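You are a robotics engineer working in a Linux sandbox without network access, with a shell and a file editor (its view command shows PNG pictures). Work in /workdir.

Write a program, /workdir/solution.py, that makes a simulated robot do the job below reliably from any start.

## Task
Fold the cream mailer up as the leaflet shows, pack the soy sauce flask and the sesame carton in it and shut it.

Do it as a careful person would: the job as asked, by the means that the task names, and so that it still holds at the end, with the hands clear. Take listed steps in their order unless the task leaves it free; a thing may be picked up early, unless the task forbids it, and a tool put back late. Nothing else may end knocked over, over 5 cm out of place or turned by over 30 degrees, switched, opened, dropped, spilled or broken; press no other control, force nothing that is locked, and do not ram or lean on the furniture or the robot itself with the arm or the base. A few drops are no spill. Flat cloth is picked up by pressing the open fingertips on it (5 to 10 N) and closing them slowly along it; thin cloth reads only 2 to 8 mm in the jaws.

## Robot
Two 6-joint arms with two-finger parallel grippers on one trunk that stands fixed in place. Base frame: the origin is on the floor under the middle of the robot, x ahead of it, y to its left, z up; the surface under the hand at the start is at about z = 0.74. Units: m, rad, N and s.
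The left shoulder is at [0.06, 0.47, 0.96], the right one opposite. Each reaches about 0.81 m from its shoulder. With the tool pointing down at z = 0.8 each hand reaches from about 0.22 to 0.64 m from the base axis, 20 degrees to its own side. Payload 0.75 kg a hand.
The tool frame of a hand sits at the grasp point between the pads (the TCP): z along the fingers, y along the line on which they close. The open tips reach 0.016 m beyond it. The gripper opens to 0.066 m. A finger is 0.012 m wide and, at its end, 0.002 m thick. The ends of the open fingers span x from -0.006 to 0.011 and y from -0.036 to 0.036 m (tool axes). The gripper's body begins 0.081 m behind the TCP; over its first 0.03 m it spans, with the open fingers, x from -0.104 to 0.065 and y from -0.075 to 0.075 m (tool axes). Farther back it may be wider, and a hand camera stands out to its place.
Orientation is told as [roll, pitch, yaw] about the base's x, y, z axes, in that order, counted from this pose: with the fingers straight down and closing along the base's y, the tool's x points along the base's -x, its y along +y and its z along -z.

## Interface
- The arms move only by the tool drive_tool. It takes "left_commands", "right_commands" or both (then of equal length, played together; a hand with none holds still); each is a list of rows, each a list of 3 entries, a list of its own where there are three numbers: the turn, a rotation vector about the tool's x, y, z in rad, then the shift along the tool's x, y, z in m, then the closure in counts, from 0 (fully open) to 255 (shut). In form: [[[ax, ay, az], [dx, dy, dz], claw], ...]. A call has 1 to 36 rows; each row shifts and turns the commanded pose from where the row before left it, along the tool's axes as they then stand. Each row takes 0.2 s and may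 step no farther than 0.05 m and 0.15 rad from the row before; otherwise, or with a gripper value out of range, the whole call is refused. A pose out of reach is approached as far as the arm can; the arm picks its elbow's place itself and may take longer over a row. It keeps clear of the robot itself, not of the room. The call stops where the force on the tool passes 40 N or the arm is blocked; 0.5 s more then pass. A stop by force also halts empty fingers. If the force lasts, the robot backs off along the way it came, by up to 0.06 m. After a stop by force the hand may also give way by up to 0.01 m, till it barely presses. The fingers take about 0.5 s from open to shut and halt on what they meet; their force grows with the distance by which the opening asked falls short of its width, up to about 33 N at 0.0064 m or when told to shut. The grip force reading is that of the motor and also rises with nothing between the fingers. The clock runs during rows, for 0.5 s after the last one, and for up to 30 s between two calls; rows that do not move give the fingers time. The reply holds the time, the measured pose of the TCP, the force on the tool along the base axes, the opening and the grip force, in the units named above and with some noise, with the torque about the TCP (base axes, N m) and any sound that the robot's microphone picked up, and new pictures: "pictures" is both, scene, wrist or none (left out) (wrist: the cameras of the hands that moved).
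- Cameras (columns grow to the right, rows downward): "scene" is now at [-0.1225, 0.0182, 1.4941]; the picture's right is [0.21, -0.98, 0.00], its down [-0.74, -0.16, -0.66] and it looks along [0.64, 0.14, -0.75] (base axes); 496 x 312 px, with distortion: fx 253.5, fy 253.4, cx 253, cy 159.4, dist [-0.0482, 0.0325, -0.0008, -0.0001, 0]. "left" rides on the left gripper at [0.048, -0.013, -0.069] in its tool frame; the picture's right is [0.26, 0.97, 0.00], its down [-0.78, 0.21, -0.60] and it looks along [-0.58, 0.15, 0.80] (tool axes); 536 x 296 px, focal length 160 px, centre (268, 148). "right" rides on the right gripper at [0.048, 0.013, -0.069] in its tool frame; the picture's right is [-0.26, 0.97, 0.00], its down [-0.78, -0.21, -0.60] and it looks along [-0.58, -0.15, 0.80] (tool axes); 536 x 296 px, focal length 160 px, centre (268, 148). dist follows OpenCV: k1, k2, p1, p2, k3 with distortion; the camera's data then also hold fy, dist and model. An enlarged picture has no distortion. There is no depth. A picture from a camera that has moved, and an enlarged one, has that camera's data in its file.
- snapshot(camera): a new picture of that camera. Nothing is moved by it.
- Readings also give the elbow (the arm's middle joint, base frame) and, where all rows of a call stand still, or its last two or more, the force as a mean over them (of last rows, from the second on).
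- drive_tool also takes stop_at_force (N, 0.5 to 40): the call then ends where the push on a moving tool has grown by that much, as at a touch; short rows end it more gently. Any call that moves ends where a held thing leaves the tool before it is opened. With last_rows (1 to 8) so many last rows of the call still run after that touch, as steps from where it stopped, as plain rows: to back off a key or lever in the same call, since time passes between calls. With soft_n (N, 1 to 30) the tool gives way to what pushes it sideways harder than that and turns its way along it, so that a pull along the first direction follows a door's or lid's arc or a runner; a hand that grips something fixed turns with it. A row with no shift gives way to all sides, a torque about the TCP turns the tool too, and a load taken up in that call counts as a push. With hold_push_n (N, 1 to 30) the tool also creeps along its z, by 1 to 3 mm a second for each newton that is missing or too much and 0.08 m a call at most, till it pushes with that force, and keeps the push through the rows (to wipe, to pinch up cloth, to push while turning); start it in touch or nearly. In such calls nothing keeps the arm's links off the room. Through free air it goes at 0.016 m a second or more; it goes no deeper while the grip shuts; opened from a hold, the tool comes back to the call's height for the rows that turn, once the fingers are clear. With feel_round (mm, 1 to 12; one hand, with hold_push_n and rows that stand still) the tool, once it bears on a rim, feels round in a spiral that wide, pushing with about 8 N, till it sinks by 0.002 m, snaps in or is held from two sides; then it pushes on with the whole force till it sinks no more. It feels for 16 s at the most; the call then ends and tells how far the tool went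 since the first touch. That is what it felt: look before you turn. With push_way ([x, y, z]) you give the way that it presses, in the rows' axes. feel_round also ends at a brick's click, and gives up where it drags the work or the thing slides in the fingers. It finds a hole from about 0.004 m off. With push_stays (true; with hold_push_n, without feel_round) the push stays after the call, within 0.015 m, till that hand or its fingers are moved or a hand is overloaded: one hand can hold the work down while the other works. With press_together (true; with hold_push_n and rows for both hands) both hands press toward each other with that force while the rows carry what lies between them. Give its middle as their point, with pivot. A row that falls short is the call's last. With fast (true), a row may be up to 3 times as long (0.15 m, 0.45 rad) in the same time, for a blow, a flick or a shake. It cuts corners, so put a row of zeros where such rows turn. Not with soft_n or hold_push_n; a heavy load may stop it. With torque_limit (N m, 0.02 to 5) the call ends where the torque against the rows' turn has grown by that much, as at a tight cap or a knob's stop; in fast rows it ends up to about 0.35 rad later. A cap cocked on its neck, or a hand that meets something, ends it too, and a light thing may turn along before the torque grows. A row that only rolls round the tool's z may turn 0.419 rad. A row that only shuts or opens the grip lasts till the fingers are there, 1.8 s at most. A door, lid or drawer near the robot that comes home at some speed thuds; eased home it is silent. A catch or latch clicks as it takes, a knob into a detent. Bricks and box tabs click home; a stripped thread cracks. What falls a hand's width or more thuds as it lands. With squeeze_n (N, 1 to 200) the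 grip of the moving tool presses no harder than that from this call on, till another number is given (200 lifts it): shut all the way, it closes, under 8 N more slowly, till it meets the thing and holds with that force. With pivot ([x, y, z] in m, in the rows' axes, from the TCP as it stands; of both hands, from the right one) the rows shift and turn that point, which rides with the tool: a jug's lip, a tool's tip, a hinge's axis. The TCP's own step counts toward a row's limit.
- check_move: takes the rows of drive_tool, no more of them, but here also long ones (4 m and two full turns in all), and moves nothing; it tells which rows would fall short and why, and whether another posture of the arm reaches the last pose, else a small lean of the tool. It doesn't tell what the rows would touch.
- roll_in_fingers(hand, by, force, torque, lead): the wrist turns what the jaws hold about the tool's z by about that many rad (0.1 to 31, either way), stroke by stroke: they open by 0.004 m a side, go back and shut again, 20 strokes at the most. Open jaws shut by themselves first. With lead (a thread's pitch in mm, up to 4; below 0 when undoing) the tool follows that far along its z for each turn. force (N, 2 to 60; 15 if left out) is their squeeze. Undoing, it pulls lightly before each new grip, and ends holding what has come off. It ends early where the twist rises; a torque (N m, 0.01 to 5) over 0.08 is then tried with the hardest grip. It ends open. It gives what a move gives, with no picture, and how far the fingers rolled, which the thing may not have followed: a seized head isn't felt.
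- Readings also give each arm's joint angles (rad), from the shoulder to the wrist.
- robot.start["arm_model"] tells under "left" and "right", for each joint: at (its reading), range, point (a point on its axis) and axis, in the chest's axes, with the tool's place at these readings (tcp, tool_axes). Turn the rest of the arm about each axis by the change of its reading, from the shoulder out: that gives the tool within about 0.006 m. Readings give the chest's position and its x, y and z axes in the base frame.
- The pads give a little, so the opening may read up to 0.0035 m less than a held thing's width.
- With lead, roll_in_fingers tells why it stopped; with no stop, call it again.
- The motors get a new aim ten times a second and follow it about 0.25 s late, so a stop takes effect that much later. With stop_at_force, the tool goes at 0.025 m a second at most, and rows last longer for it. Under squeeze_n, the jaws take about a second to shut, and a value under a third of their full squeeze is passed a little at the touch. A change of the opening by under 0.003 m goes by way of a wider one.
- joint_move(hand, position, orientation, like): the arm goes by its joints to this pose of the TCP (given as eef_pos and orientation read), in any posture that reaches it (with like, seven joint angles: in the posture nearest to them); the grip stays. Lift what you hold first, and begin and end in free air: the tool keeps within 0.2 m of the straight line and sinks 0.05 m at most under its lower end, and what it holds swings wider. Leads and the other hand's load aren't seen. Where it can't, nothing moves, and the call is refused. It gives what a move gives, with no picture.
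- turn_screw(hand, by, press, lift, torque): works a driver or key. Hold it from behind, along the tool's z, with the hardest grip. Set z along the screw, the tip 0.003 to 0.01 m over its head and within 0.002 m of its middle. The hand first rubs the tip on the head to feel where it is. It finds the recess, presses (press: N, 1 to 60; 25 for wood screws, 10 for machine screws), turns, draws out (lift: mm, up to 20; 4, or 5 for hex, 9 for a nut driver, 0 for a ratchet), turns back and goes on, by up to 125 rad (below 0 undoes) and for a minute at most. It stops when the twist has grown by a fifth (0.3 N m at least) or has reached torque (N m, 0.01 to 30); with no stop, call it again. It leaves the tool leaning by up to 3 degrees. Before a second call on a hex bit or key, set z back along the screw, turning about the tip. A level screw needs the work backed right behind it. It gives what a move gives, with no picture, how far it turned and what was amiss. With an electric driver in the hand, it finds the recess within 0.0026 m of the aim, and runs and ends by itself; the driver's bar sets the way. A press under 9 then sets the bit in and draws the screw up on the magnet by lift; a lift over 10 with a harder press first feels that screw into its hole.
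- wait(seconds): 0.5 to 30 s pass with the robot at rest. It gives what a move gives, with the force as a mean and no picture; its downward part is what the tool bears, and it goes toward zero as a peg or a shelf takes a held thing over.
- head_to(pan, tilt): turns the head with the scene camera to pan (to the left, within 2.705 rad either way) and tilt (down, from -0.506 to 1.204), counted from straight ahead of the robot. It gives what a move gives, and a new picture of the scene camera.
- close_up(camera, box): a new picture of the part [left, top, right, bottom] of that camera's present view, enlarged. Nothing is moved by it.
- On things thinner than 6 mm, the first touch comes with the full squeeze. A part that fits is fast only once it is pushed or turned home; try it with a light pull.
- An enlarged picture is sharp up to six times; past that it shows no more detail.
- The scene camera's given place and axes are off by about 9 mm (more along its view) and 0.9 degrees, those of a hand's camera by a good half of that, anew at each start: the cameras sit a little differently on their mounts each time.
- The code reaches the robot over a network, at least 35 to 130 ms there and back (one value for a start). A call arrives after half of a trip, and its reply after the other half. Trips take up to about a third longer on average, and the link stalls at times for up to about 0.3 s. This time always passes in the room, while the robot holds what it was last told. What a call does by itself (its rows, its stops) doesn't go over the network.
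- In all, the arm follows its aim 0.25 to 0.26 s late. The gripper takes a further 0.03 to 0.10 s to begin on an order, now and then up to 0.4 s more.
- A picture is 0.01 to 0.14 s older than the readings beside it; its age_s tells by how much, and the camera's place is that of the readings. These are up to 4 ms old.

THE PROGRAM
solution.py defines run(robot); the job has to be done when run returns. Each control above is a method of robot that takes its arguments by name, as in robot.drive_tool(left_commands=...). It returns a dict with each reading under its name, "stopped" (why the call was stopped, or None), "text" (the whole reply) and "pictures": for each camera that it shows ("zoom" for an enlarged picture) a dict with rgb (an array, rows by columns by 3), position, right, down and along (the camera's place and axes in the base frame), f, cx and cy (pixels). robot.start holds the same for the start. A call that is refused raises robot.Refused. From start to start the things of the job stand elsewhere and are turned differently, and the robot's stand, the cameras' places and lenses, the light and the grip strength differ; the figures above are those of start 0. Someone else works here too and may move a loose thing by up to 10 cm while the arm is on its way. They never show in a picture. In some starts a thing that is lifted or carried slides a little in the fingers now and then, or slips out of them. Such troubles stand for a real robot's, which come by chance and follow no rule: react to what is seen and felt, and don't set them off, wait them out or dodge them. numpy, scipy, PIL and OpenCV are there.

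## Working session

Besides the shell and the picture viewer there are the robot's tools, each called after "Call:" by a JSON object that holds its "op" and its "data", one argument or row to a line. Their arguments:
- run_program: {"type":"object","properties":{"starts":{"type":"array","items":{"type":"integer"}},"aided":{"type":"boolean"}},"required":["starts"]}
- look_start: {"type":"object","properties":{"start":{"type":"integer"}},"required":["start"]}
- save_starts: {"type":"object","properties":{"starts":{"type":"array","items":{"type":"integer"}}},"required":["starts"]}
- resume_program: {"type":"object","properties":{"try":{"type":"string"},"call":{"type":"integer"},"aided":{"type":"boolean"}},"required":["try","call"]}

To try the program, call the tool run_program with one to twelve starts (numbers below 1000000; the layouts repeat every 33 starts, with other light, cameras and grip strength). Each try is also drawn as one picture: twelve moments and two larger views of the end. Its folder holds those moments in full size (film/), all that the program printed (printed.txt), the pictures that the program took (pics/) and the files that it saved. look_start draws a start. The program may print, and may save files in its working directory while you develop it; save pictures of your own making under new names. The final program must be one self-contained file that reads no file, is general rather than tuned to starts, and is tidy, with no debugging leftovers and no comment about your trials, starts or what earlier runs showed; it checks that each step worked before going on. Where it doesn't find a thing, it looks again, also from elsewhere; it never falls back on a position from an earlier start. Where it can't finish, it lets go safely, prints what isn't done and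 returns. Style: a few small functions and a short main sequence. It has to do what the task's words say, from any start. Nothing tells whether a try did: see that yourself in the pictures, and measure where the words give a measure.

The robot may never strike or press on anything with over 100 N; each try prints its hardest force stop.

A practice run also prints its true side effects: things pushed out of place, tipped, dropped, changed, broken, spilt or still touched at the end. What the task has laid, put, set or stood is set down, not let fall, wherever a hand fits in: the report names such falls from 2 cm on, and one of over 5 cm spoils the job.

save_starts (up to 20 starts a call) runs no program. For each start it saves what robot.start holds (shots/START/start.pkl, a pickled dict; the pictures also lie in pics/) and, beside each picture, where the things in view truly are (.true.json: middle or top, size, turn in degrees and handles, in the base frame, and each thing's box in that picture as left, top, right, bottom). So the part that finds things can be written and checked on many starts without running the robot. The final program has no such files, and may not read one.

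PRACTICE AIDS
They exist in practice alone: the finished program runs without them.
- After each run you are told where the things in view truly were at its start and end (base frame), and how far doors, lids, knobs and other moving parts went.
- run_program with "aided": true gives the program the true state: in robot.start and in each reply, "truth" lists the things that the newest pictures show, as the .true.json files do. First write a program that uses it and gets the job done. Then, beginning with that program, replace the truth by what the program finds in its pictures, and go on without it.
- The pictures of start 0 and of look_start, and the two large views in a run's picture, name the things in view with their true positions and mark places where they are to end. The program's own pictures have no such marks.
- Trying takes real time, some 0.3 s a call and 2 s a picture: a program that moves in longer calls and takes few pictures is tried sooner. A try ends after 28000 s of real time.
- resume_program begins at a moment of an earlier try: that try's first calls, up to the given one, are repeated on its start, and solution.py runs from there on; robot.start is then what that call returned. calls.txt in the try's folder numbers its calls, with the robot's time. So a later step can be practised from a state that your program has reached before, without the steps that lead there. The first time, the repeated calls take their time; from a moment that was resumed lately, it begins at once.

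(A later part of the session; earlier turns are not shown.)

```bash
cd /workdir && cat dev/fold.py
```

```text
# ---------------------------------------------------------------- the front and back walls

def hover(rig, box, arm, place, opening):
    """Bring the hand to this place by the mailer, and follow the mailer if it was moved meanwhile. Returns the mailer's pose."""
    for _ in range(3):
        M = box.pose
        rig.move({arm: [at(M @ place, opening)]})
        if gap(M, box.look())[0] < 0.005:
            break
    return box.pose


def straddle(x, edge, opening, tilt):
    """The upright hand with its outer fingertip at a left ear's edge; a tilt above 0 turns both about the ear's crease."""
    dip, rise = np.radians(min(tilt, 0)), np.radians(max(tilt, 0))
    inner = (x, edge - opening - EAR_ROOT, max(CARD, -opening * np.sin(dip)))
    return frame(rx(rise), (0, EAR_ROOT, 0)) @ frame(rx(dip), inner) @ tool((0, opening / 2, 0), -UP, -AHEAD)


def raise_ear(rig, box, end, dip):
    """Press on a flat left ear with one finger, squeeze its edge with the other and tilt it up. Tells whether it came along."""
    arm, ear, x = rig.left, f'left {end} ear', ENDS[end] * 0.09
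    start = straddle(x, EAR_TIP + 0.003, OPEN, dip)
    M = hover(rig, box, arm, shifted(start, 0.07 * UP), OPEN)
    off = rig.touch(arm, M @ start, [M @ shifted(start, 0.07 * UP)])
    M = shifted(M, off - 0.5 * M[:3, 1] * (off @ M[:3, 1]))
    rig.move({arm: [at(press=10), at(press=18)]})
    dip -= np.clip(np.degrees(np.arcsin(arm.pose[2, 1])) - dip, -1, 1)
    bite = [(0, 0.0625), (0, 0.059), (0, 0.056), (0, 0.056), (0.9, 0.052), (1.8, 0.048), (1.8, 0.048)]
    rig.move({arm: [at(M @ straddle(x, EAR_TIP, opening, dip + more), opening) for more, opening in bite]})
    rig.move({arm: [M @ straddle(x, EAR_TIP, 0.048, tilt) for tilt in np.linspace(3, 54, 9)] + [at(press=14)] + [at()] * 6})
    caught = arm.width > 0.0483
    loose = M @ straddle(x, EAR_TIP + OPEN - 0.048, OPEN, 54)
    above = shifted(M @ straddle(x, EAR_TIP + 0.02, OPEN, 18), 0.07 * UP)
    rig.move({arm: [at(loose, press=0), at(opening=OPEN), backed(loose, 0.02), above]})
    box.expect({ear: 25 * caught})
    box.look(ear)
    return caught or box.bend(ear) > 0


def ear_grip(end, wall):
    """The left hand's pose on the left ear of the front or back wall, with the wall raised by this angle."""
    name, sign, slant = f'left {end} ear', ENDS[end], np.radians(40)
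    ear = np.interp(wall, (0, 30, 90, 150, 170), (47, 38, 3, -17, -35))
    grip = tool((sign * 0.096, 0.128, CARD / 2), (-sign * np.sin(slant), -np.cos(slant), 0), sign * AHEAD)
    return folded({end: wall, name: ear})[name] @ grip


def take_ear(rig, box, end):
    """Come in from the left, a finger on either side of the raised ear's tip, and pinch it. Tells whether it is in the jaws."""
    M, wall = box.pose, box.bend(end)
    grip, tip = ear_grip(end, wall), (EAR_TIP - EAR_ROOT) * np.sin(np.radians(box[f'left {end} ear']))
    outside = M @ shifted(grip, (0, 0.045, 0 if wall else max(tip - 0.02, 0.003)))
    rig.move({rig.left: [at(shifted(outside, 0.05 * UP), 0.05), shifted(outside, 0.01 * UP), outside, M @ shifted(grip, 0.003 * UP)]})
    rig.move({rig.left: [at(M @ grip, SHUT), at(), at()]})
    if rig.left.width > PINCHED:
        return True
    leave_ear(rig, M)
    return False


def leave_ear(rig, M):
    outside = shifted(rig.left.aim, 0.045 * M[:3, 1])
    rig.move({rig.left: [at(opening=0.045), outside, shifted(outside, 0.04 * UP)]})


def draw_blank(rig, box, stage):
    """Till the mailer lies well for this stage, draw it along with the left fingertips pressed on its left side panel."""
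    arm, grip = rig.left, tool((0.04, 0.205, CARD), lean(22, -120), -LEFT)
    for _ in range(4):
        M = box.pose
        goal = M if stage.ease(M) > 0.08 else stage.better(M, (0.06, -0.06, 0), (0, 1, 1))
        if stage.cost(M) - stage.cost(goal) < 0.05:
            return
        off = rig.touch(arm, M @ grip, [at(shifted(M @ grip, 0.1 * UP), SHUT)])
        way = [shifted(between(M, goal, t) @ grip, off) for t in np.linspace(0.125, 1, 8)]
        rig.move({arm: [at(press=8), *way, at(press=3), at(press=0)]})
        rig.move({arm: [shifted(arm.aim, 0.1 * UP)]})
        box.expect(pose=goal)
        box.look()


def take_wall_by_ear(rig, box, end, stage):
    """Unless the wall or its left ear is already up, that ear is raised first. Tells whether it is in the jaws."""
    ear = f'left {end} ear'
    for dip in (-2.4, -3.1, -1.7, -2.4, -3.8, -1.0):
        box.look(ear, end, ear)
        if not box.bend(end):
            draw_blank(rig, box, stage)
        if (box.bend(end) or box.bend(ear) or raise_ear(rig, box, end, dip)) and take_ear(rig, box, end):
            return True
    return False


def raise_wall(rig, box, end, stage, onward):
    """Fold the front or back wall up by its left ear, far enough for it to stay, while taking the mailer to the next stage's place."""
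    arm, goal = rig.left, onward.place
    require(take_wall_by_ear(rig, box, end, stage), f'the {end} wall could not be taken by its ear')
    walls = [wall for wall in np.r_[10, 20:80:3, np.linspace(80, 165, 15)] if wall > box[end] + 5]
    rig.move({arm: [onward.approach(box.pose, np.interp(wall, (20, 80), (0, 1))) @ ear_grip(end, wall) for wall in walls]})
    box.expect({'back': 80, end: 86, f'left {end} ear': 3, f'right {end} ear': -10}, goal)
    rig.wait(12)
    rig.move({arm: [goal @ ear_grip(end, wall) for wall in np.linspace(157, 92, 8)]})
    leave_ear(rig, goal)
    box.look(end)
    require(box[end] > 81, f'the {end} wall does not stand')


# ---------------------------------------------------------------- the ears

PANEL_HOLD = tool((0, -0.19, CARD), lean(22, 90), -LEFT)


def hold_panel(rig, box):
    """The right hand presses the flat right side panel on the table."""
    rig.touch(rig.right, hover(rig, box, rig.right, shifted(PANEL_HOLD, 0.1 * UP), OPEN) @ PANEL_HOLD)
    rig.move({rig.right: [at(press=20)]})
    return box.look()


def leave_panel(rig):
    rig.move({rig.right: [at(press=0), shifted(rig.right.aim, 0.05 * UP), shifted(rig.right.aim, 0.13 * UP - 0.17 * LEFT)]})


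def ear_push(side, end, wall, angle):
    """The pose of the shut fingertips behind an ear that stands at this angle."""
    s, name = SIDES[side], f'{side} {end} ear'
    radius = np.interp(angle, (-28, 90), (0.046, 0.038))
    bearing = np.interp(angle, (0, 155), (93, 76) if end == 'back' else (80, 97))
    point = apply(folded({end: wall, name: angle})[name], (ENDS[end] * 0.083, s * (EAR_ROOT + radius), -0.004))
    return tool(point, lean(57, -s * bearing), -AHEAD)


def fold_ear(rig, arm, M, end, wall):
    """Push an ear in far past the right angle, and hold it there till its crease has set."""
    def push(angle, out=0.0, up=0.0):
        return M @ shifted(ear_push(arm.name, end, wall, angle), (0, arm.side * out, up))

    rig.move({arm: [at(push(-28, 0.04, 0.07), SHUT), push(-28, 0.03, 0.01), push(-28)] + [push(angle) for angle in range(-10, 156, 15)]})
    short = gap(arm.pose, arm.aim)[0]
    rig.wait(7)
    rig.move({arm: [push(angle) for angle in (140, 120, 95, 70)] + [push(70, 0.05, 0.07)]})
    require(short < 0.024, f'the {arm.name} {end} ear does not give way')


def check_ear(box, side, end, held=False):
    ear = f'{side} {end} ear'
    box.expect({ear: 90})
    box.look(ear, held=held)
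    require(box[ear] > 78, f'the {ear} is not folded in')


def fold_left_ears(rig, box, stage):
    box.look()
    draw_blank(rig, box, stage)
    hold_panel(rig, box)
    for end, wall in (('back', 76), ('front', 78)):
        fold_ear(rig, rig.left, box.pose, end, wall)
        box.expect({end: 74})
        check_ear(box, 'left', end)
    leave_panel(rig)


# ---------------------------------------------------------------- the side walls

TILT, SLANT, LIFT = 10, 14, 0.11
SPRING = 0.014      # tipped by its lid, the mailer slides this far to the front as its back wall springs back


def lid_grip(side, wall, lid):
    s = SIDES[side]
    return folded({'back': wall, 'lid': lid})['lid'] @ tool((0.19, s * 0.064, CARD / 2), (-0.17, -s, 0), s * AHEAD)


def take_lid(rig, box, arm, wall):
    """Pinch the lid from the side, over its wing. Returns the mailer's pose."""
    grip = lid_grip(arm.name, wall, 0)
    M = hover(rig, box, arm, shifted(backed(grip, 0.11), 0.03 * UP), OPEN)
    rig.move({arm: [M @ backed(grip, 0.09), M @ grip, *PINCH]})
    require(arm.width > PINCHED, 'the lid is not in the jaws')
    return M


def leave_lid(arm):
    return [at(press=0), at(opening=0.04), at(), backed(arm.aim, 0.11)]


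def tilted(M, degrees):
    """The mailer tipped on its right ears."""
    pivot, R = np.array([0, -0.13, 0]), rx(np.radians(degrees))
    return M @ frame(R, pivot - R @ pivot)


def panel_grip(outer, top, inner):
    """The left hand's pose on the left side panel's end."""
    slant = np.radians(SLANT)
    grip = tool((-0.018, 0.208, CARD / 2), (np.sin(slant), -np.cos(slant), 0), -AHEAD)
    return folded({'left outer': outer, 'left top': top, 'left inner': inner})['left inner'] @ grip


def take_panel(rig, M, outer):
    """Come in along the left side panel of the tipped mailer, and pinch its end."""
    grip = tilted(M, TILT) @ panel_grip(outer, 0, 20)
    _, out, up = (M[:3, :3] @ rx(np.radians(outer))).T
    outside = shifted(grip, 0.06 * out - 0.005 * up)
    rig.move({rig.left: [at(shifted(outside, 0.07 * up[2] * UP), OPEN), outside, shifted(grip, -0.005 * up), at(grip, SHUT), at(), at()]})
    require(rig.left.width > PINCHED, 'the left side panel is not in the jaws')


def raise_left_side(rig, box, goal):
    """The right hand tips the mailer by its lid for the left one to take the side panel, which is bent up as both set it down."""
    L, R = rig.arms
    box.look('left outer')
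    wall = box['back']
    M = take_lid(rig, box, R, wall)
    rig.move({R: [at(press=6)] + [M @ lid_grip('right', wall + t * (90 - wall), -12 * t) for t in (0.33, 0.67, 1)]})
    box.expect({'back': 80})
    M = box.look(held=True)
    hold, outer = np.linalg.inv(M) @ R.aim, box.bend('left outer')
    rig.move({R: [at(press=0)] + [tilted(M, angle) @ hold for angle in (3, 6, TILT, TILT, TILT)]})
    take_panel(rig, M, outer)
    ahead = shifted(goal, SPRING * goal[:3, 0])
    steps = [(t, tilted(between(M, ahead, t), TILT * min(1, 1.6 * (1 - t)))) for t in np.linspace(0.1, 1, 10)]
    rig.move({R: [T @ hold for _, T in steps] + [at(press=7)],
              L: [T @ panel_grip(outer + (90 - outer) * t, 8 * t, 20 - 8 * t) for t, T in steps]})
    box.expect({'back': 86, 'front': 80, 'left outer': 47}, goal)
    rig.move({R: [goal @ lid_grip('right', wall, -12) for wall in (97, 104)] + [at()] * 6})
    rig.move({R: [at(goal @ lid_grip('right', 86, 0), press=0)]})
    rig.move({R: leave_lid(R)})
    rig.move({L: [ahead @ panel_grip(outer, 3, 7) for outer in (78, 68, 58, 48)] + [at(opening=0.04)]})
    rig.move({L: [backed(L.aim, 0.05)]})
    box.look('left outer')
    require(box['left outer'] > 35 and box['back'] > 82.5, 'the left side does not stay up')


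def nudge_front(rig, box):
    """Push the front wall upright."""
    def tips(x, z):
        return box.pose @ tool((x, 0.05, z), lean(20, -90), -AHEAD)

    rig.move({rig.left: [at(tips(-0.105, 0.13), SHUT), tips(-0.105, 0.05), tips(-0.085, 0.048), tips(-0.066, 0.048), at(), at()]})
    rig.move({rig.left: [tips(-0.08, 0.05), tips(-0.09, 0.06), tips(-0.09, 0.13)]})
    box.expect({'front': 87})
    box.look()
    require(box['front'] > 82, 'the front wall leans out')


def roll_grip(M, side, outer, fold):
    """The hand at a side panel whose outer wall is raised, and inner wall folded, by these angles.

    At first the shut fingers bear the panel from below; in the end the jaws sit astride its top."""
    s, depth = SIDES[side], 0.035
    panels = folded({side + ' outer': outer, side + ' top': fold / 2, side + ' inner': fold / 2})
    slope = np.radians(max(outer + fold, 55))
    a = apply(panels[side + ' outer'], (-0.026, s * (0.1653 - depth), 0))
    b = apply(panels[side + ' inner'], (-0.026, s * 0.2362, 0)) - (0.064 - depth) * np.array([0, s * np.cos(slope), np.sin(slope)])
    tilt, opening = np.radians(np.interp(outer, (45, 80), (57, 65))), np.interp(outer, (40, 78), (SHUT, OPEN))
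    if fold > 45:
        tilt, opening = min(np.arctan2(b[2] - a[2], s * (a[1] - b[1])), tilt), min(np.linalg.norm(b - a), OPEN)
    return at(M @ frame(rx(-s * tilt), b) @ tool((0, s * opening / 2, 0), lean(SLANT, 0), -AHEAD), opening)


def wall_grip(M, side, opening, height, tilt=0):
    """The jaws astride a side wall, with the outer fingertip on it at this height."""
    s = SIDES[side]
    hand = tool((0, -s * opening / 2, 0), lean(SLANT, 0), -AHEAD)
    return at(M @ frame(rx(-s * np.radians(tilt)), (-0.016, s * 0.1, height)) @ hand, opening)


def get_under(rig, arm, M, outer):
    under, out = roll_grip(M, arm.name, outer, 0.3 * outer)[0], arm.side * M[:3, 1]
    rig.move({arm: [at(shifted(under, 0.065 * out + 0.07 * UP), SHUT), shifted(under, 0.065 * out), under]})


def latch(rig, arm, M):
    """Squeeze the rolled inner wall against the outer one and work it down. Tells whether both tabs clicked."""
    def astride(*grip):
        return wall_grip(M, arm.name, *grip)

    clicks = rig.clicks
    rig.move({arm: [astride(*grip) for grip in ((0.042, 0.036, 8), (0.04, 0.02), (0.03, 0.02), (0.03, 0.02), (0.023, 0.021),
                                                (0.019, 0.023), (0.016, 0.026), (0.0125, 0.028))]})
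    for opening in (0.009, 0.008, 0.009, 0.007, 0.009, 0.006):
        rig.move({arm: [at(opening=opening), at(), at()]})
        if arm.width > 0.0115:
            rig.move({arm: [astride(opening, 0.036), at()]})
        rig.move({arm: [astride(opening, 0.022), astride(opening, 0.016), at(press=7), at(press=13), at()]})
        thickness = arm.width
        rig.move({arm: [at(opening=0.0125, press=0), at()]})
        if rig.clicks >= clicks + 2:
            return True
        rig.move({arm: [astride(0.0125, 0.03)]})
    require(0.007 < thickness < 0.0115, f'the {arm.name} wall is not doubled')
    return False


def stands(box, side):
    """Whether a side wall is upright, as only a rolled one stays."""
    return box[side + ' outer'] > 80


def roll(rig, box, arm):
    """Stand the outer wall up, roll the inner wall over the ears and latch it.

    A wall that has stood by itself is only worked down once more: its tabs may be home already."""
    M, side, stood = box.pose, arm.name, stands(box, arm.name)
    if stood:
        astride = wall_grip(M, side, 0.042, 0.036)[0]
        rig.move({arm: [at(backed(astride, 0.075), 0.062), astride]})
    else:
        rig.move({arm: [roll_grip(M, side, *angles) for angles in [(45, 14), (55, 18), (66, 22), (78, 27), (88, 35)] +
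                        [(91, fold) for fold in (50, 62, 74, 86, 95)] + [(89, fold) for fold in range(105, 146, 10)]]})
        box.expect({side + ' outer': 55, side + ' top': 45, side + ' inner': 55})
    require(latch(rig, arm, M) or stood, f'the {side} tabs were not heard to click')
    latched = {'outer': 90, 'top': 83, 'inner': 97, 'back ear': 90, 'front ear': 90}
    box.expect({f'{side} {name}': angle for name, angle in latched.items()}, lock=True)
    box.expect({'front': 85, 'back': 85.5})


def roll_left_side(rig, box):
    arm = rig.left
    box.look('left outer')
    hold_panel(rig, box)
    nudge_front(rig, box)
    if not stands(box, 'left'):
        get_under(rig, arm, box.pose, 30)
    roll(rig, box, arm)
    rig.move({arm: withdraw(arm, 0.03)[:3]})
    leave_panel(rig)


def take_wall(rig, box):
    """The left hand grips the finished left wall. Returns its pose on the mailer."""
    arm = rig.left
    grip = wall_grip(np.eye(4), 'left', 0.0125, 0.026)[0]
    M = hover(rig, box, arm, backed(grip, 0.075), 0.034)
    rig.move({arm: [M @ grip, at(opening=0.0125), *PINCH]})
    require(0.006 < arm.width < 0.013, 'the left wall is not in the jaws')
    arm.aim = arm.pose
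    return np.linalg.inv(box.look(held=True)) @ arm.aim


def borne(arm, hold):
    """The pose of the mailer that this hand has by a wall."""
    require(arm.width > 0.006, 'the mailer slipped')
    return arm.pose @ np.linalg.inv(hold)


def fold_right_ears(rig, box, hold, goal):
    """Lift the mailer to where the right hand reaches its ears, fold them, and set it down with its side panel on that hand."""
    L, R = rig.arms
    rig.move({L: [shifted(box.pose, LIFT * UP) @ hold, shifted(goal, LIFT * UP) @ hold]})
    box.expect(pose=borne(L, hold))
    box.look(held=True)
    for end in ENDS:
        fold_ear(rig, R, borne(L, hold), end, 85)
        box.expect(pose=borne(L, hold))
        check_ear(box, 'right', end, held=True)
    get_under(rig, R, borne(L, hold), -5)
    steps = [(t, shifted(goal, (1 - t) * LIFT * UP)) for t in np.linspace(1 / 6, 1, 6)]
    rig.move({L: [T @ hold for _, T in steps] + [at(press=10)], R: [roll_grip(T, 'right', 42 * t, 13 * t) for t, T in steps]})


def raise_right_side(rig, box, goal):
    """The left hand takes the mailer to the goal and holds it there; the right one gets under the side panel."""
    L, R = rig.arms
    box.look('right outer')
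    hold, home = take_wall(rig, box), box.pose
    L.rest = home @ hold
    try:
        if box['right outer'] < 35:
            fold_right_ears(rig, box, hold, goal)
        else:
            rig.move({L: [goal @ hold, at(press=10)]})
            if not stands(box, 'right'):
                get_under(rig, R, goal, 30)
    finally:
        box.expect(pose=between(home, goal, 0.5))       # whether put back or lost on the way, it is sought from here
    box.expect(pose=levelled(borne(L, hold)))
    L.rest = None


def roll_right_side(rig, box, goal):
    raise_right_side(rig, box, goal)
    roll(rig, box, rig.right)
    rig.move({arm: withdraw(arm, 0.03) for arm in rig.arms})
    box.expect({'back': 86.5}, lock=True)
    box.expect({'lid': 0})
    box.look()


def bring_box(rig, box, stage):
    """Unless the open box stands well for this stage, slide it there by its left wall."""
    if stage.ease(box.look()) < 0.07:
        hold = take_wall(rig, box)
        goal = stage.better(box.pose)
        rig.move({rig.left: [between(box.pose, goal, t) @ hold for t in np.linspace(0.2, 1, 5)]})
        rig.move({rig.left: withdraw(rig.left, 0.03)})
        box.expect(pose=goal)
```

```bash
cd /workdir && cat dev/pack.py dev/plan.py dev/main.py
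```

```text
# ---------------------------------------------------------------- packing

ITEM_GRIP = tool((0.004, 0, 0.008), lean(27, 0), UP)


def seat(level):
    """Where an item is let go: along the box, this high over the table."""
    return frame(ry(np.radians(-6)) @ rz(np.pi / 2), (0.003, 0, level))


def choose_grip(arm, pose):
    """The grip from either end of an item; the hand leans sideways as far as it must to reach."""
    grips = [(abs(tilt), pose @ frame(rz(end)) @ ITEM_GRIP @ frame(rx(np.radians(tilt))))
             for end in (0, np.pi) for tilt in range(-16, 17, 4)]
    merits = [min(arm.ease(T), arm.ease(shifted(T, 0.09 * UP)), 0.25) - 0.008 * tilt + 0.01 * arm.ease(T) for tilt, T in grips]
    return grips[np.argmax(merits)][1]


def holds_item(arm):
    return 0.044 < arm.width < 0.057


def pick(rig, item):
    arm = rig.right
    park(rig, arm)
    pose = item.find(rig)
    grip = choose_grip(arm, pose)
    rig.jump(arm, shifted(grip, (0.12 if arm.ease(shifted(grip, 0.12 * UP)) > 0.03 else 0.09) * UP))
    rig.move({arm: [at(shifted(grip, 0.04 * UP), OPEN)]})
    require(item.lies_at(rig.hand_view(arm), pose) or item.lies_at(close_view(rig, pose), pose), f'the {item.name} is not where it was')
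    rig.move({arm: [shifted(grip, 0.015 * UP), grip]})
    rig.move({arm: PINCH})
    require(holds_item(arm), f'the {item.name} is not in the jaws')
    arm.rest = grip
    rig.move({arm: [shifted(grip, 0.02 * UP), shifted(grip, 0.09 * UP)]})


def way_in(M, level):
    """The way points from beside the box, over its wall and down to where an item is let go."""
    T = M @ seat(level) @ ITEM_GRIP
    over = shifted(T, M[:3, :3] @ (-0.018, 0, 0.095 - level))
    return [shifted(over, -0.15 * M[:3, 1]), over, shifted(T, (0.055 - level) * UP - 0.003 * M[:3, 0]), T]


def put(rig, box, item, level):
    arm = rig.right
    rig.move({arm: way_in(box.look(), level)[:2]})
    way = way_in(box.look(), level)
    require(holds_item(arm), f'the {item.name} slipped')
    rig.move({arm: way[1:]})
    arm.rest = None
    rig.move({arm: [at(opening=min(arm.width + 0.011, OPEN)), at(), at()]})
    rig.move({arm: way[-2::-1]})


def packed(box, item, level):
    """Whether the item's coloured patch shows inside the box."""
    M = box.look()
    cells = np.argwhere(item.coloured(*colour_map(box.picture(0), level + item.height)))
    points = apply(np.linalg.inv(M), np.c_[AREA + CELL * cells, np.full(len(cells), TABLE)])
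    return np.all(np.abs(points[:, :2]) < (0.05, 0.085), 1).sum() * CELL ** 2 > 0.3 * item.patch


def pack(rig, box, stage, item, level, drop):
    """Lay the item in the box at this level; it is let go a little higher."""
    bring_box(rig, box, stage)
    if not packed(box, item, level):
        pick(rig, item)
        put(rig, box, item, level + drop)
        require(packed(box, item, level), f'the {item.name} is not in the mailer')


# ---------------------------------------------------------------- shutting

WALL = 88
BOX_PIN = tool((-0.033, -0.0895, 0.071), lean(62, 90), UP)
TUCK = ((4, 50), (12, 50), (20, 50), (28, 52), (35, 56), (39, 70), (42, 85),      # the angles of the lid and the flap
        (45, 98), (48, 108), (51, 112), (56, 112), (60, 112), (64, 111), (68, 108))


def wing_grip(M, side, angle, out=0.0, up=0.0):
    """The hand at a lid wing that is folded by this angle: one finger on the wing, the other behind the lid."""
    s = SIDES[side]
    panels = folded({'back': WALL, side + ' wing': angle})
    front = apply(panels[side + ' wing'], (0.194, s * 0.128, -np.interp(angle, (40, 100), (0.003, 0))))
    back = apply(panels['lid'], (0.194, 0, -np.interp(angle, (0, 60, 110, 150), (0, 0.012, 0.008, 0))))
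    opening = max(back[0] - front[0], SHUT)
    return at(M @ tool(front + (opening / 2, s * out, up), lean(68, -s * 90), UP), opening)


def fold_wing(rig, box, arm):
    """Fold a wing flat against the lid and keep both in the jaws."""
    M, side = box.pose, arm.name
    rig.move({arm: [wing_grip(M, side, -35, 0.07, 0.03), wing_grip(M, side, -35), wing_grip(M, side, -10)]})
    rig.insist(arm, [wing_grip(M, side, angle) for angle in range(15, 151, 15)])
    arm.bias = 0.0
    rig.move({arm: [at(), wing_grip(M, side, 165), wing_grip(M, side, 175), *PINCH]})
    require(0.0045 < arm.width < 0.012, f'the {side} wing is not folded')
    box.expect({side + ' wing': 102}, lock=True)


def flap_grip(flap):
    return folded({'back': WALL, 'flap': flap})['flap'] @ tool((0.273, 0.06, CARD / 2), -LEFT, AHEAD)


def crease_flap(rig, box):
    arm, M, start = rig.left, box.pose, box.bend('flap')
    grip = M @ flap_grip(start)
    rig.move({arm: [at(backed(grip, 0.1), OPEN), backed(grip, 0.045), grip, *PINCH]})
    require(arm.width > PINCHED, 'the flap is not in the jaws')
    rig.move({arm: [M @ flap_grip(angle) for angle in range(10, 131, 15) if angle > start]})
    require(arm.width > PINCHED, 'the flap slipped')
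    rig.move({arm: [M @ flap_grip(angle) for angle in (110, 90, 70)] + [at(opening=0.035), at(), backed(M @ flap_grip(70), 0.1)]})
    box.expect({'flap': 63})
    box.look('flap', held=True)
    require(box['flap'] > 50, 'the flap is not folded')


def fold_wings_and_flap(rig, box, stage):
    """One hand holds the lid while the other folds."""
    L, R = rig.arms
    box.look()
    if box['flap'] < 50:
        bring_box(rig, box, stage)
    take_lid(rig, box, L, WALL)
    rig.move({L: [at(press=10), at(press=20)]})
    box.look(held=True)
    fold_wing(rig, box, R)
    rig.move({L: leave_lid(L), R: [at(press=10), at(press=20)]})
    box.look(held=True)
    if box['flap'] < 50:
        crease_flap(rig, box)
    fold_wing(rig, box, L)
    rig.move({arm: [at(press=0)] + [wing_grip(box.pose, arm.name, angle) for angle in (160, 140, 120, 100, 80)] +
              [wing_grip(box.pose, arm.name, 80, 0.08, 0.02)] for arm in rig.arms})


def tuck_grip(M, lid, flap, tilt=None):
    """The left hand astride the lid's front crease: one finger on the flap, the other on the lid.

    With a tilt given, the jaws are open and only the finger on the lid is placed."""
    panels = folded({'back': np.interp(lid, (0, 15), (85, 91)), 'lid': lid, 'flap': flap})
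    front, back = apply(panels['flap'], (0.2756, 0, 0)), apply(panels['lid'], (0.2076, 0, 0))
    span = back - front
    opening = OPEN if tilt is not None else min(np.linalg.norm(span), OPEN)
    tilt = np.arctan2(span[2], span[0]) if tilt is None else np.radians(tilt)
    hand = tool((-opening / 2, 0, 0), lean(np.interp(np.degrees(tilt), (-45, 0), (46, 5)), -90), LEFT)
    return at(M @ frame(ry(-tilt), back) @ hand, opening)


def tuck_entry(lid):
    """The left hand's way round the lid's edge, to where it stands astride the front crease."""
    start = tuck_grip(np.eye(4), max(lid - 9, -4), 45)[0]
    behind = shifted(backed(start, 0.04), 0.01 * UP)
    return [shifted(behind, (0, 0.15, 0.03)), behind, start]


def tuck_flap(rig, box):
    """Bring the lid down, squeezing the flap in behind the front wall. A lid that is low with the flap outside is first raised."""
    arm, M, lid = rig.left, box.pose, box.bend('lid')
    rig.move({arm: [at(M @ T, OPEN) for T in tuck_entry(lid)]})
    rig.insist(arm, [tuck_grip(M, *angles) for angles in TUCK if angles[0] > (lid if lid > 62 else min(lid, 38))])
    arm.bias = 0.0
    rig.move({arm: [tuck_grip(M, 70, 98), tuck_grip(M, 71, 0, 18)]})


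def shut_lid(rig, box):
    """The right hand pins the box by a wall while the left one tucks the flap in; then that hand presses the lid home."""
    L, R = rig.arms
    box.look('lid')
    rig.touch(R, hover(rig, box, R, shifted(BOX_PIN, (0, -0.04, 0.04)), 0.03) @ BOX_PIN)
    rig.move({R: [at(press=10), at(press=20)]})
    M = box.look()
    tuck_flap(rig, box)
    rig.move({L: [tuck_grip(M, 76, 0, 10)], R: [at(press=0), shifted(R.aim, -0.05 * M[:3, 1] + 0.03 * UP)]})
    rig.move({L: [tuck_grip(M, lid, 90, tilt) for lid, tilt in ((82, 3), (88, -3), (92, -5))] + [at(press=5)]})
    box.expect({'back': 90.5, 'lid': 91, 'flap': 88})
    rig.wait(8)
    rig.move({L: [at(shifted(L.aim, 0.03 * UP), press=0), shifted(L.aim, 0.12 * UP)]})
    for arm in rig.arms:
        park(rig, arm)
    box.look('lid')
    require(box['lid'] > 85, 'the lid is not shut')

# ---------------------------------------------------------------- where to work

# What the mailer covers as it is folded: strips that reach so far to the front, the back and the right.
BOX = [(-0.06, 0.06, 0.11)]
WALLS_UP = [(-0.065, 0.065, 0.24)]
HALF_FLAT = WALLS_UP + [(-0.125, 0, 0.15)]
FLAT = HALF_FLAT + [(0, 0.22, 0.15), (0, 0.3, 0.085)]


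class Room:
    """The part of the table known to be free: as near and as far as the blank lay, and beside the board with the goods."""

    def __init__(self, blank, board):
        self.near, self.far = apply(blank, [(-0.145, 0, 0), (0.32, 0, 0)])[:, 0]
        self.board = np.array([(*point, TABLE) for point, _ in around(board, 0.01)])

    def beside_board(self, M, strips):
        x, y, _ = apply(np.linalg.inv(M), self.board).T
        return min(np.max([front - x, x - back, -right - y], 0).min() for front, back, right in strips)

    def clearance(self, M, strips):
        ends = M[0, 3] + M[0, 0] * np.array(strips)[:, :2]
        return min(self.beside_board(M, strips), ends.min() - self.near, self.far - ends.max())


class Stage:
    """A part of the job: the poses on the mailer that the arms must reach, what the mailer covers, and where it is best done."""

    def __init__(self, room, needs, strips, best=None):
        self.room, self.needs, self.strips = room, needs, strips
        self.place = best and self.better(planar(*best))

    def ease(self, M):
        return min(arm.ease(M @ T) for arm, T in self.needs)

    def cost(self, M):
        return 10 * max(0.2 - self.ease(M), 0) ** 2 + 150 * max(0.02 - self.room.clearance(M, self.strips), 0) ** 2

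    def better(self, M, pivot=(0, 0, 0), freedom=(1, 1, 1)):
        """A pose near M that is in easy reach and clear, come to by shifts (x, y) and a turn about the pivot, as far as these are free."""
        def moved(x):
            return M @ frame(rz(3 * x[2]), (x[0], x[1], 0) + pivot - rz(3 * x[2]) @ pivot)

        best, pivot = np.zeros(3), np.array(pivot)
        for step, count in ((0.03, 3), (0.015, 1), (0.008, 1), (0.004, 1)):
            grid = itertools.product(*(range(-count * free, count * free + 1) for free in freedom))
            best = min((best + step * np.array(d) for d in grid), key=lambda x: self.cost(moved(x)) + np.linalg.norm(x * (1, 1, 0.9)))
        return moved(best)

    def approach(self, M, t):
        """The pose at t (0 to 1) on the way from M to this stage's place, which swerves round the board."""
        poses = [shifted(between(M, self.place, t), y * LEFT) for y in np.linspace(0, 0.16 * t * (1 - t), 12)]
        return next((T for T in poses if self.room.beside_board(T, self.strips) > 0.018), poses[-1])


def swing_needs(arm, end, walls):
    return [(arm, ear_grip(end, wall)) for wall in walls]


def ear_needs(arm, end):
    return ([(arm, straddle(ENDS[end] * 0.09, EAR_TIP, 0.05, tilt)) for tilt in (0, 54)] +
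            [(arm, shifted(ear_grip(end, 0), (0, 0.045, z))) for z in (0, 0.05)] + swing_needs(arm, end, (0, 30)))


def side_needs(arm, height):
    ears = [shifted(ear_push(arm.name, end, 80, angle), height * UP) for end in ENDS for angle in (-28, 70, 155)]
    rolls = [roll_grip(np.eye(4), arm.name, *angles)[0] for angles in ((34, 14), (91, 50), (89, 145))]
    return [(arm, T) for T in ears + rolls + [wall_grip(np.eye(4), arm.name, 0.04, 0.02)[0]]]


def plan_stages(rig, box):
    L, R, here = *rig.arms, np.eye(4)
    room = Room(box.pose, find_board(rig))
    left = (swing_needs(L, 'front', (80, 120, 165)) + side_needs(L, 0) + [(L, panel_grip(outer, 0, 20)) for outer in (10, 90)] +
            [(R, tilted(here, tilt) @ lid_grip('right', wall, -12)) for tilt, wall in ((0, 76), (TILT, 90), (0, 104))] + [(R, PANEL_HOLD)])
    rest = ([(R, shifted(seat(z) @ ITEM_GRIP, -0.018 * AHEAD)) for z in (0.014, 0.1)] + [(R, BOX_PIN)] +
            [(arm, wing_grip(here, arm.name, angle)[0]) for arm in rig.arms for angle in (-35, 175)] +
            [(L, flap_grip(angle)) for angle in (0, 130)] + [(L, T) for T in tuck_entry(0)] +
            [(L, tuck_grip(here, *angles)[0]) for angles in ((51, 112), (92, 90, -5))])
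    return (Stage(room, ear_needs(L, 'back'), FLAT),
            Stage(room, swing_needs(L, 'back', (80, 120, 165)) + ear_needs(L, 'front'), HALF_FLAT, (0.43, 0.18, -0.26)),
            Stage(room, left, WALLS_UP, (0.39, 0.18, -0.23)),
            Stage(room, side_needs(R, LIFT) + rest, BOX, (0.355, 0.115, 0.23)),
            Stage(room, rest, BOX))

# ---------------------------------------------------------------- the job

TRIES = 5


def attempt(rig, box, step, *details):
    """Do a step. Where it fails, let go and begin it again from a fresh look."""
    for remaining in reversed(range(TRIES)):
        try:
            return step(rig, box, *details)
        except (Failed, rig.robot.Refused) as trouble:
            print(f'{step.__name__}: {trouble}')
            let_go(rig)
            if not remaining:
                raise


def run(robot):
    rig = Rig(robot)
    to_do = ['folding the mailer', 'packing the flask', 'packing the carton', 'shutting the mailer']
    try:
        for arm in rig.arms:
            park(rig, arm)
        box = Mailer(rig, find_blank(rig))
        for arm in rig.arms:
            attempt(rig, box, calibrate, arm)
        back, front, left, right, rest = attempt(rig, box, plan_stages)
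        attempt(rig, box, raise_wall, 'back', back, front)
        attempt(rig, box, raise_wall, 'front', front, left)
        attempt(rig, box, fold_left_ears, left)
        attempt(rig, box, raise_left_side, left.place)
        attempt(rig, box, roll_left_side)
        attempt(rig, box, roll_right_side, right.place)
        to_do.pop(0)
        attempt(rig, box, pack, rest, FLASK, CARD, 0.011)
        to_do.pop(0)
        attempt(rig, box, pack, rest, CARTON, CARD + FLASK.height, 0.007)
        to_do.pop(0)
        attempt(rig, box, fold_wings_and_flap, rest)
        attempt(rig, box, shut_lid)
    except (Failed, robot.Refused) as trouble:
        print(f'Not done: {", ".join(to_do)} ({trouble}).')
```

```bash
cd /workdir && cat dev/track.py dev/e7.py dev/dbg.py
```

```text
# ---------------------------------------------------------------- following the mailer as it is folded

def make_layout():
    """The flat blank as a map, a cell a millimetre: the number of the panel there, or 0."""
    layout = np.zeros((800, 800), np.uint8)
    for number, outline in [*enumerate((panel[3] for panel in PANELS.values()), 1), *((0, slot) for slot in SLOTS)]:
        cv2.fillPoly(layout, [np.int32(np.round(16 * (1000 * np.array(outline)[:, ::-1] + 400)))], number, shift=4)
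    return layout


LAYOUT = make_layout()


def first_hits(eye, points, frames):
    """Along the ray from the eye through each point: where card is first met (1 at the point), and how well that face is lit."""
    depth, light = np.full(len(points), np.inf), np.full(len(points), -1.0)
    for number, name in enumerate(PANELS, 1):
        origin, ends = (apply(np.linalg.inv(frames[name]), p) for p in (eye, points))
        t = (CARD * (origin[2] > 0) - origin[2]) / (ends[:, 2] - origin[2])
        cells = np.clip(np.round(1000 * (origin + t[:, None] * (ends - origin)) + 400), 0, 799).astype(int)
        nearer = (LAYOUT[cells[:, 0], cells[:, 1]] == number) & (t > 0) & (t < depth)
        depth[nearer], light[nearer] = t[nearer], np.sign(origin[2]) * frames[name][2, 2]
    return depth, light


class Outline:
    """The edges that a camera sees on the mailer in about this state, each with its brighter side inward."""

    def __init__(self, camera, M, angles):
        frames, eye = folded(angles), apply(np.linalg.inv(M), camera.pose[:3, 3])
        self.panels, flat, normals = (np.array(column) for column in zip(*EDGES))
        facing = {name: apply(np.linalg.inv(T), eye) for name, T in frames.items()}
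        sight = np.array([facing[name] for name in self.panels])
        self.points, self.normals = np.c_[flat, CARD * (sight[:, 2] > 0)], np.c_[normals, np.zeros(len(flat))]
        points, _, outward = self.at(np.eye(4), angles)
        (depth, inside), (beyond, outside) = (first_hits(eye, points + d * outward, frames) for d in (-0.002, 0.003))
        slant = ((sight - self.points) * self.normals).sum(1)
        darker = outside > inside
        keep = ((np.abs(depth - 1) < 0.002) & (np.abs(inside - outside) > 0.45) & (np.abs(sight[:, 2]) > 0.2 * np.abs(slant)) &
                (beyond > np.where(darker, 1.02, 0.995)) & ((inside > 0.4) | (points[:, 2] > 0.01)))
        self.points[darker & (slant > 0), 2] = CARD - self.points[darker & (slant > 0), 2]
        self.points += 0.001 * self.normals * np.char.endswith(self.panels, 'top')[:, None]
        self.normals[darker] *= -1
        self.panels, self.points, self.normals = self.panels[keep], self.points[keep], self.normals[keep]

    def at(self, M, angles):
        """The points, their tangents and outward normals."""
        frames = folded(angles)
        T = M @ np.array([frames[name] for name in self.panels])
        flat = self.points, np.cross(UP, self.normals), self.normals
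        points, tangents, outward = (np.einsum('nij,nj->ni', T[:, :3, :3], v) for v in flat)
        return points + T[:, :3, 3], tangents, outward


class Contrast:
    """The edges in a picture, blurred for a search in steps of this size near this point. Its darkest `floor` percent count as plain."""

    def __init__(self, camera, point, step, floor=0):
        self.camera, self.step = camera, step
        span = step * camera.focal[0] / np.linalg.norm(point - camera.pose[:3, 3])
        blue = camera.rgb[..., 2].astype(np.float32)
        blue = np.log(np.maximum(blue, np.percentile(blue, floor)) + 15)
        slopes = np.dstack(np.gradient(cv2.GaussianBlur(blue, (0, 0), 0.6 * span))[::-1])
        self.slopes = slopes / (np.linalg.norm(slopes, axis=2, keepdims=True) + 0.07 / span)

    def match(self, edges, shifts=np.zeros((1, 3))):
        """How well each edge point is borne out (-1 to 1), for each of the shifts."""
        pixels = np.float32(self.camera.project(edges[0] + shifts[:, None]))
        return -(cv2.remap(self.slopes, pixels, None, cv2.INTER_LINEAR) * edge_normals(self.camera, self.camera.pose, *edges)[1]).sum(2)

    def search(self, edges_at, pose, reach, sweep, radius):
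        """The best match on a grid around the pose, for a thing of this radius, and the pose there."""
        grid = np.arange(-round(reach / self.step), round(reach / self.step) + 1) * self.step
        shifts = np.array([(x, y, 0) for x in grid for y in grid])
        found = []
        for angle in np.linspace(-sweep, sweep, 2 * int(radius * sweep / self.step) + 1):
            T = pose @ frame(rz(angle))
            scores = self.match(edges_at(T), shifts).mean(1)
            found.append((scores.max(), shifted(T, shifts[scores.argmax()])))
        return max(found, key=lambda match: match[0])


def fit_mailer(camera, M, angles, loose, tipped):
    """Adjust the pose and the loose creases to the picture. Returns them and the share of edge points that fit."""
    def state(x):
        return nudged(M, x), {**angles, **dict(zip(loose, x[6:]))}

    x = np.r_[np.zeros(6), [angles[name] for name in loose]]
    give = 1 if tipped else 0.01
    spread = np.r_[0.002, 0.002, 0.001 * give, 0.01 * give, 0.01 * give, 0.02, [2.0] * len(loose)]
    for reaches in ((8, 5), (4, 3, 2)):
        outline = Outline(camera, *state(x))
        x, (count,) = fit_rim([camera], lambda x: [(camera.pose, *outline.at(*state(x)))], x, spread, reaches)
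    M, angles = state(x)
    pixels, normals = edge_normals(camera, camera.pose, *outline.at(M, angles))
    clear = camera.sees(pixels) & (camera.sample(np.stack([pixels - 2 * normals, pixels + 2 * normals], 1))[..., 0].min(1) > 45)
    return M, angles, count / max(clear.sum(), 60)


def scan_crease(contrast, M, angles, name):
    """The angle of one crease that best explains the picture."""
    def score(angle):
        state = {**angles, name: angle}
        return (contrast.match(Outline(contrast.camera, M, state).at(M, state)) - 0.2).sum() + 3 * (angle == angles[name])

    step = 2.5 if name in ('back', 'lid') else 5
    return max([angles[name], *np.arange(-10, 116, step)], key=score)


class Mailer:
    """What is known of the mailer: its pose, and the angles of the creases that have been bent."""

    def __init__(self, rig, pose):
        self.rig, self.pose, self.angles, self.locked = rig, pose, {}, set()

    def __getitem__(self, crease):
        return self.angles.get(crease, 0)

    def bend(self, crease):
        """The crease's angle, or 0 where that is too small to be told from flat."""
        return self[crease] * (self[crease] > 15)

    def expect(self, angles=(), pose=None, lock=False):
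        """Take note of what a step should have brought about. Locked creases are no longer measured."""
        self.angles.update(angles)
        self.locked.update(angles if lock else ())
        self.pose = self.pose if pose is None else pose

    def picture(self, margin):
        corners = [(x, y, z) for x in (-0.1 - margin, 0.1 + margin) for y in (-0.2 - margin, 0.2 + margin) for z in (0, 0.2)]
        return self.rig.zoom(apply(self.pose, corners), 0)

    def locate(self, camera, reach, sweep, step, doubtful, tipped):
        angles = {**dict.fromkeys(doubtful, 0), **self.angles}
        contrast, outline = Contrast(camera, self.pose[:3, 3], step, 35), Outline(camera, self.pose, angles)
        _, pose = contrast.search(lambda T: outline.at(T, angles), self.pose, reach, sweep, 0.12)
        if tipped and doubtful:
            pose = fit_mailer(camera, pose, angles, [], tipped)[0]
        for name in doubtful:
            angles[name] = scan_crease(contrast, pose, angles, name)
        pose, angles, share = fit_mailer(camera, pose, angles, [name for name in angles if name not in self.locked], tipped)
        return frame(rz(heading_of(pose)), (*pose[:2, 3], self.pose[2, 3])), angles, share

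    def look(self, *doubtful, held=False):
        """Find the mailer anew, near its last place or else farther off. The doubtful creases may stand at any angle."""
        known = self.pose, self.angles
        for enough, tipped in ((0.6, held), (0.52, True), (0.44, True)):
            pose, angles, share = self.locate(self.picture(0), 0.021, 0.13, 0.003, doubtful, tipped)
            if share > enough:
                self.pose, self.angles = pose, angles
                return pose
            self.pose, self.angles, _ = self.locate(self.picture(0.1), 0.13, 0.6, 0.006, doubtful, tipped)
        self.pose, self.angles = known
        raise Failed('the mailer is not seen where and as it should be')

def probe(tag, arm, crease):
    rig, box = G['rig'], G['box']
    cam = box.picture(0); truth = G['truth']
    T = G['W'] @ true_pose(truth); th = {t['name']: t for t in truth}
    M0 = G['M0']; d = np.linalg.inv(M0) @ frame(T[:3, :3], (*T[:2, 3], M0[2, 3])); inv = np.linalg.inv(M0 @ d)
    a = {panel_name(t['name']): t['now'] for t in truth if 'now' in t}
    other = rig.arms[arm is rig.left]
    o = np.linalg.inv(M0) @ other.pose @ np.linalg.inv(G['O0']) @ M0
    log('  P', tag, 'crease %.0f' % a.get(crease, -99), 'box %.0f,%.0f,%.1f' % (*d[:2, 3] * 1000, np.degrees(heading_of(d))), 'byhand %.0f,%.0f,%.1f' % (*o[:2, 3] * 1000, np.degrees(heading_of(o))),
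        'tip %.0f,%.0f,%.0f' % tuple(1000 * (inv @ arm.pose)[:3, 3]), 'short %.0f,%.0f' % tuple(1000 * (M0[:3, :3].T @ (arm.aim - arm.pose)[:3, 3])[:2]),
        'w %.1f %.1f' % (1000 * arm.width, 1000 * other.width), 'f%.0f b%.0f l%.0f' % (a.get('front', -1), a.get('back', -1), a.get('lid', -1)))
    LOG.append(dict(label='P ' + tag, cam=dict(cam.__dict__), M=box.pose, angles=dict(box.angles), truth=truth, W=G.get('W')))
_fold_ear = fold_ear
def fold_ear(rig, arm, M, end, wall):
    if arm.name == 'left': return _fold_ear(rig, arm, M, end, wall)
    def push(angle, out=0.0, up=0.0):
        return M @ shifted(ear_push(arm.name, end, wall, angle), (0, arm.side * out, up))
    G['M0'], G['O0'] = M, rig.left.pose
    rig.move({arm: [at(push(-28, 0.04, 0.07), SHUT), push(-28, 0.03, 0.01), push(-28)]})
    probe('%s -28' % end, arm, 'right %s ear' % end)
    for angle in range(-10, 156, 15):
        rig.move({arm: [push(angle)]})
        probe('%s %d' % (end, angle), arm, 'right %s ear' % end)
    short = gap(arm.pose, arm.aim)[0]
    rig.wait(7)
    rig.move({arm: [push(angle) for angle in (140, 120, 95, 70)] + [push(70, 0.05, 0.07)]})
    require(short < 0.024, f'the {arm.name} {end} ear does not give way')
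_insist = Rig.insist
def insist(self, arm, path):
    if sys._getframe(1).f_code.co_name != 'fold_wing': return _insist(self, arm, path)
    G['M0'], G['O0'] = G['box'].pose, self.arms[arm is self.left].pose
    probe('wing -10', arm, arm.name + ' wing')
    for k, p in enumerate(path):
        _insist(self, arm, [p]); probe('wing %d' % (15 + 15 * k), arm, arm.name + ' wing')
Rig.insist = insist


import pickle, sys, time, traceback
np.set_printoptions(precision=4, suppress=True, linewidth=200)
LOG, DATA, G = [], [], {}
say = print
SHOW = {'draw_blank', 'roll', 'latch', 'put', 'shut_lid', 'tuck_flap', 'take_wall', 'fold_right_ears', 'bring_box'}
def log(*a):
    with open('log.txt', 'a') as f: say(*a, file=f)
def print(*a):
    log('##', *a); say(len(LOG), *[str(x)[:110] for x in a])
def short(n):
    return ''.join(w[0] for w in n.split()) if ' ' in n else n[:2] if n in ('lid', 'flap') else n[0]
def panel_name(n):
    return n[13:].replace('wall top', 'top').replace(' wall', '').replace('lid wing', 'wing').replace('tuck flap', 'flap')
PIV = {'cream mailer': (0, 0), 'cream mailer front wall': (-0.059, 0), 'cream mailer back wall': (0.059, 0), 'cream mailer left outer wall': (0, 0.0982), 'cream mailer right outer wall': (0, -0.0982)}
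def true_pose(truth):
    th = {t['name']: t for t in truth}
    if 'cream mailer' not in th: return None
    a = np.array([PIV[n] for n in PIV if n in th]); b = np.array([th[n].get('pivot', th[n]['centre'])[:2] for n in PIV if n in th])
    a0, b0 = a - a.mean(0), b - b.mean(0)
    h = np.arctan2((a0[:, 0] * b0[:, 1] - a0[:, 1] * b0[:, 0]).sum(), (a0 * b0).sum())
    if len(a) < 3: h = np.radians(th['cream mailer']['yaw'] + 90)
    return planar(*(b.mean(0) - rz(h)[:2, :2] @ a.mean(0)), h)
def where(depth=2):
    f = sys._getframe(depth)
    while f.f_code.co_name in ('touch', 'insist', 'try_move', '<listcomp>', '<genexpr>', 'check_ear', 'hover'): f = f.f_back
    return f.f_code.co_name, f.f_lineno
def keep(label, cam, more='', **k):
    rig, box = G['rig'], G.get('box'); truth = G.get('truth') or []; s = ''
    if box:
        T = true_pose(truth); inv = np.linalg.inv(box.pose)
        if T is not None:
            if 'W' not in G: G['W'] = box.pose @ np.linalg.inv(T)
            d = inv @ G['W'] @ T
            s = ' d=%.0f,%.0f,%.1f t%.0f' % (*d[:2, 3] * 1000, np.degrees(heading_of(d)), next(t['tilt'] for t in truth if t['name'] == 'cream mailer'))
        old = G.setdefault('now', {})
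        for t in truth:
            if 'now' in t and abs(t['now'] - old.get(t['name'], 0)) > 3.5: s += ' %s=%.0f' % (short(panel_name(t['name'])), t['now']); old[t['name']] = t['now']
        s += ' | ' + ' '.join('%s%d,%d,%d w%.1f' % (a.name[0].upper(), *(1000 * (inv @ a.pose)[:3, 3]).round(), 1000 * a.width) for a in rig.arms if np.abs((inv @ a.pose)[1, 3]) < 0.26)
    log(len(LOG), label, '%.0fs' % G.get('t', 0), s, more, G.pop('heard', ''))
    LOG.append(dict(label=label, cam=dict(cam.__dict__), M=box and box.pose, angles=box and dict(box.angles), truth=truth, W=G.get('W'), hands=[(a.pose, a.width, a.side) for a in rig.arms], **k))
class Spy:
    def __init__(self, robot): self.robot, self.start, self.Refused = robot, robot.start, robot.Refused
    def __getattr__(self, name):
        def call(**k):
            r = getattr(self.robot, name)(**k)
            if r.get('pictures'): G['truth'] = r.get('truth')
            G['t'] = r.get('t', G.get('t', 0))
            if r.get('stopped'): log('  STOP', re.sub(r'stopped in |hand|stops so far.*', '', r['stopped'])[:70])
            G['heard'] = G.get('heard', '') + ' '.join(re.findall('heard:.*', r['text']))
            return r
        return call
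def wrap(cls, name):
    def deco(f):
        old = getattr(cls, name); setattr(cls, name, lambda self, *a, **k: f(old, self, *a, **k))
    return deco
@wrap(Rig, '__init__')
def _(old, self, robot): old(self, Spy(robot)); G.clear(); G['rig'] = self
@wrap(Mailer, '__init__')
def _(old, self, *a): old(self, *a); G['box'] = self
@wrap(Mailer, 'locate')
def _(old, self, cam, *a):
    r = old(self, cam, *a); G['cam'], G['share'] = cam, r[2]
    if r[2] < 0.55 or a[0] > 0.1: keep('relocate', cam, 'fit %.2f' % r[2], found=r)
    return r
@wrap(Mailer, 'look')
def _(old, self, *a, **k):
    r = old(self, *a, **k)
    true = {panel_name(t['name']): t['now'] for t in G.get('truth') or [] if 'now' in t}
    keep('LOOK %s:%d' % where(3), G['cam'], 'fit %.2f ' % G['share'] + ' '.join('%s?%.0f' % (short(n), v) for n, v in self.angles.items() if n in a or abs(true.get(n, v) - v) > 4)); return r
@wrap(Item, 'match')
def _(old, self, cam, *a):
    score, T = r = old(self, cam, *a); t = next((t for t in G.get('truth') or [] if t['name'] == self.name), None); s = ''
    if t:
        d = np.linalg.inv(G['W'] @ frame(rz(np.radians(t['yaw'] + 90)), t['centre'])) @ T
        s = 'err %.0f,%.0f,%.0f z%.3f t%.0f' % (*1000 * d[:2, 3], np.degrees(heading_of(d)), t['foot_top_z'][0], t['tilt'])
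    keep('%s %s' % (self.name[-6:], where(3)[0]), cam, '%.2f %s' % (score, s), item=T); return r
@wrap(Rig, 'move')
def _(old, self, *a, **k):
    name, line = where(3)
    try: old(self, *a, **k)
    except Failed:
        keep('FAILED %s:%d' % (name, line), G['box'].picture(0)); raise
    if name in SHOW and sys._getframe(2).f_code.co_name not in ('insist', 'touch'): keep('%s:%d' % (name, line), G['box'].picture(0))
@wrap(Rig, 'note')
def _(old, self, reply):
    old(self, reply)
    for a in self.arms: DATA.append((a.name, a.command.copy(), a.q.copy(), np.array(reply[a.name + '_ft_force']), reply[a.name + '_torque'], a.press, a.lead.copy(), a.width, G.get('t')))
    return reply
_better = Stage.better
def better(self, *a):
    M = _better(self, *a)
    log('  place', M[:2, 3].round(3), np.degrees(heading_of(M)).round(), 'ease %.2f clear %.3f' % (self.ease(M), self.room.clearance(M, self.strips)), 'from %.2f' % self.ease(a[0])); return M
Stage.better = better
_let_go = let_go
def let_go(rig):
    if 'box' in G: keep('before let_go', G['box'].picture(0))
    _let_go(rig)
_run = run
def run(robot):
    try: _run(robot)
    except Exception as e:
        log(traceback.format_exc()); say('CRASH', repr(e)[:100], [f.name for f in traceback.extract_tb(e.__traceback__)][2:])
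    pickle.dump(LOG, open('log.pkl', 'wb')); pickle.dump(DATA, open('data.pkl', 'wb'))
_raise_ear = raise_ear
def raise_ear(rig, box, end, dip):
    r = _raise_ear(rig, box, end, dip); log('  bite', dip, r, '%.1f' % (1000 * [d[7] for d in DATA if d[0] == 'left'][-2])); return r
```

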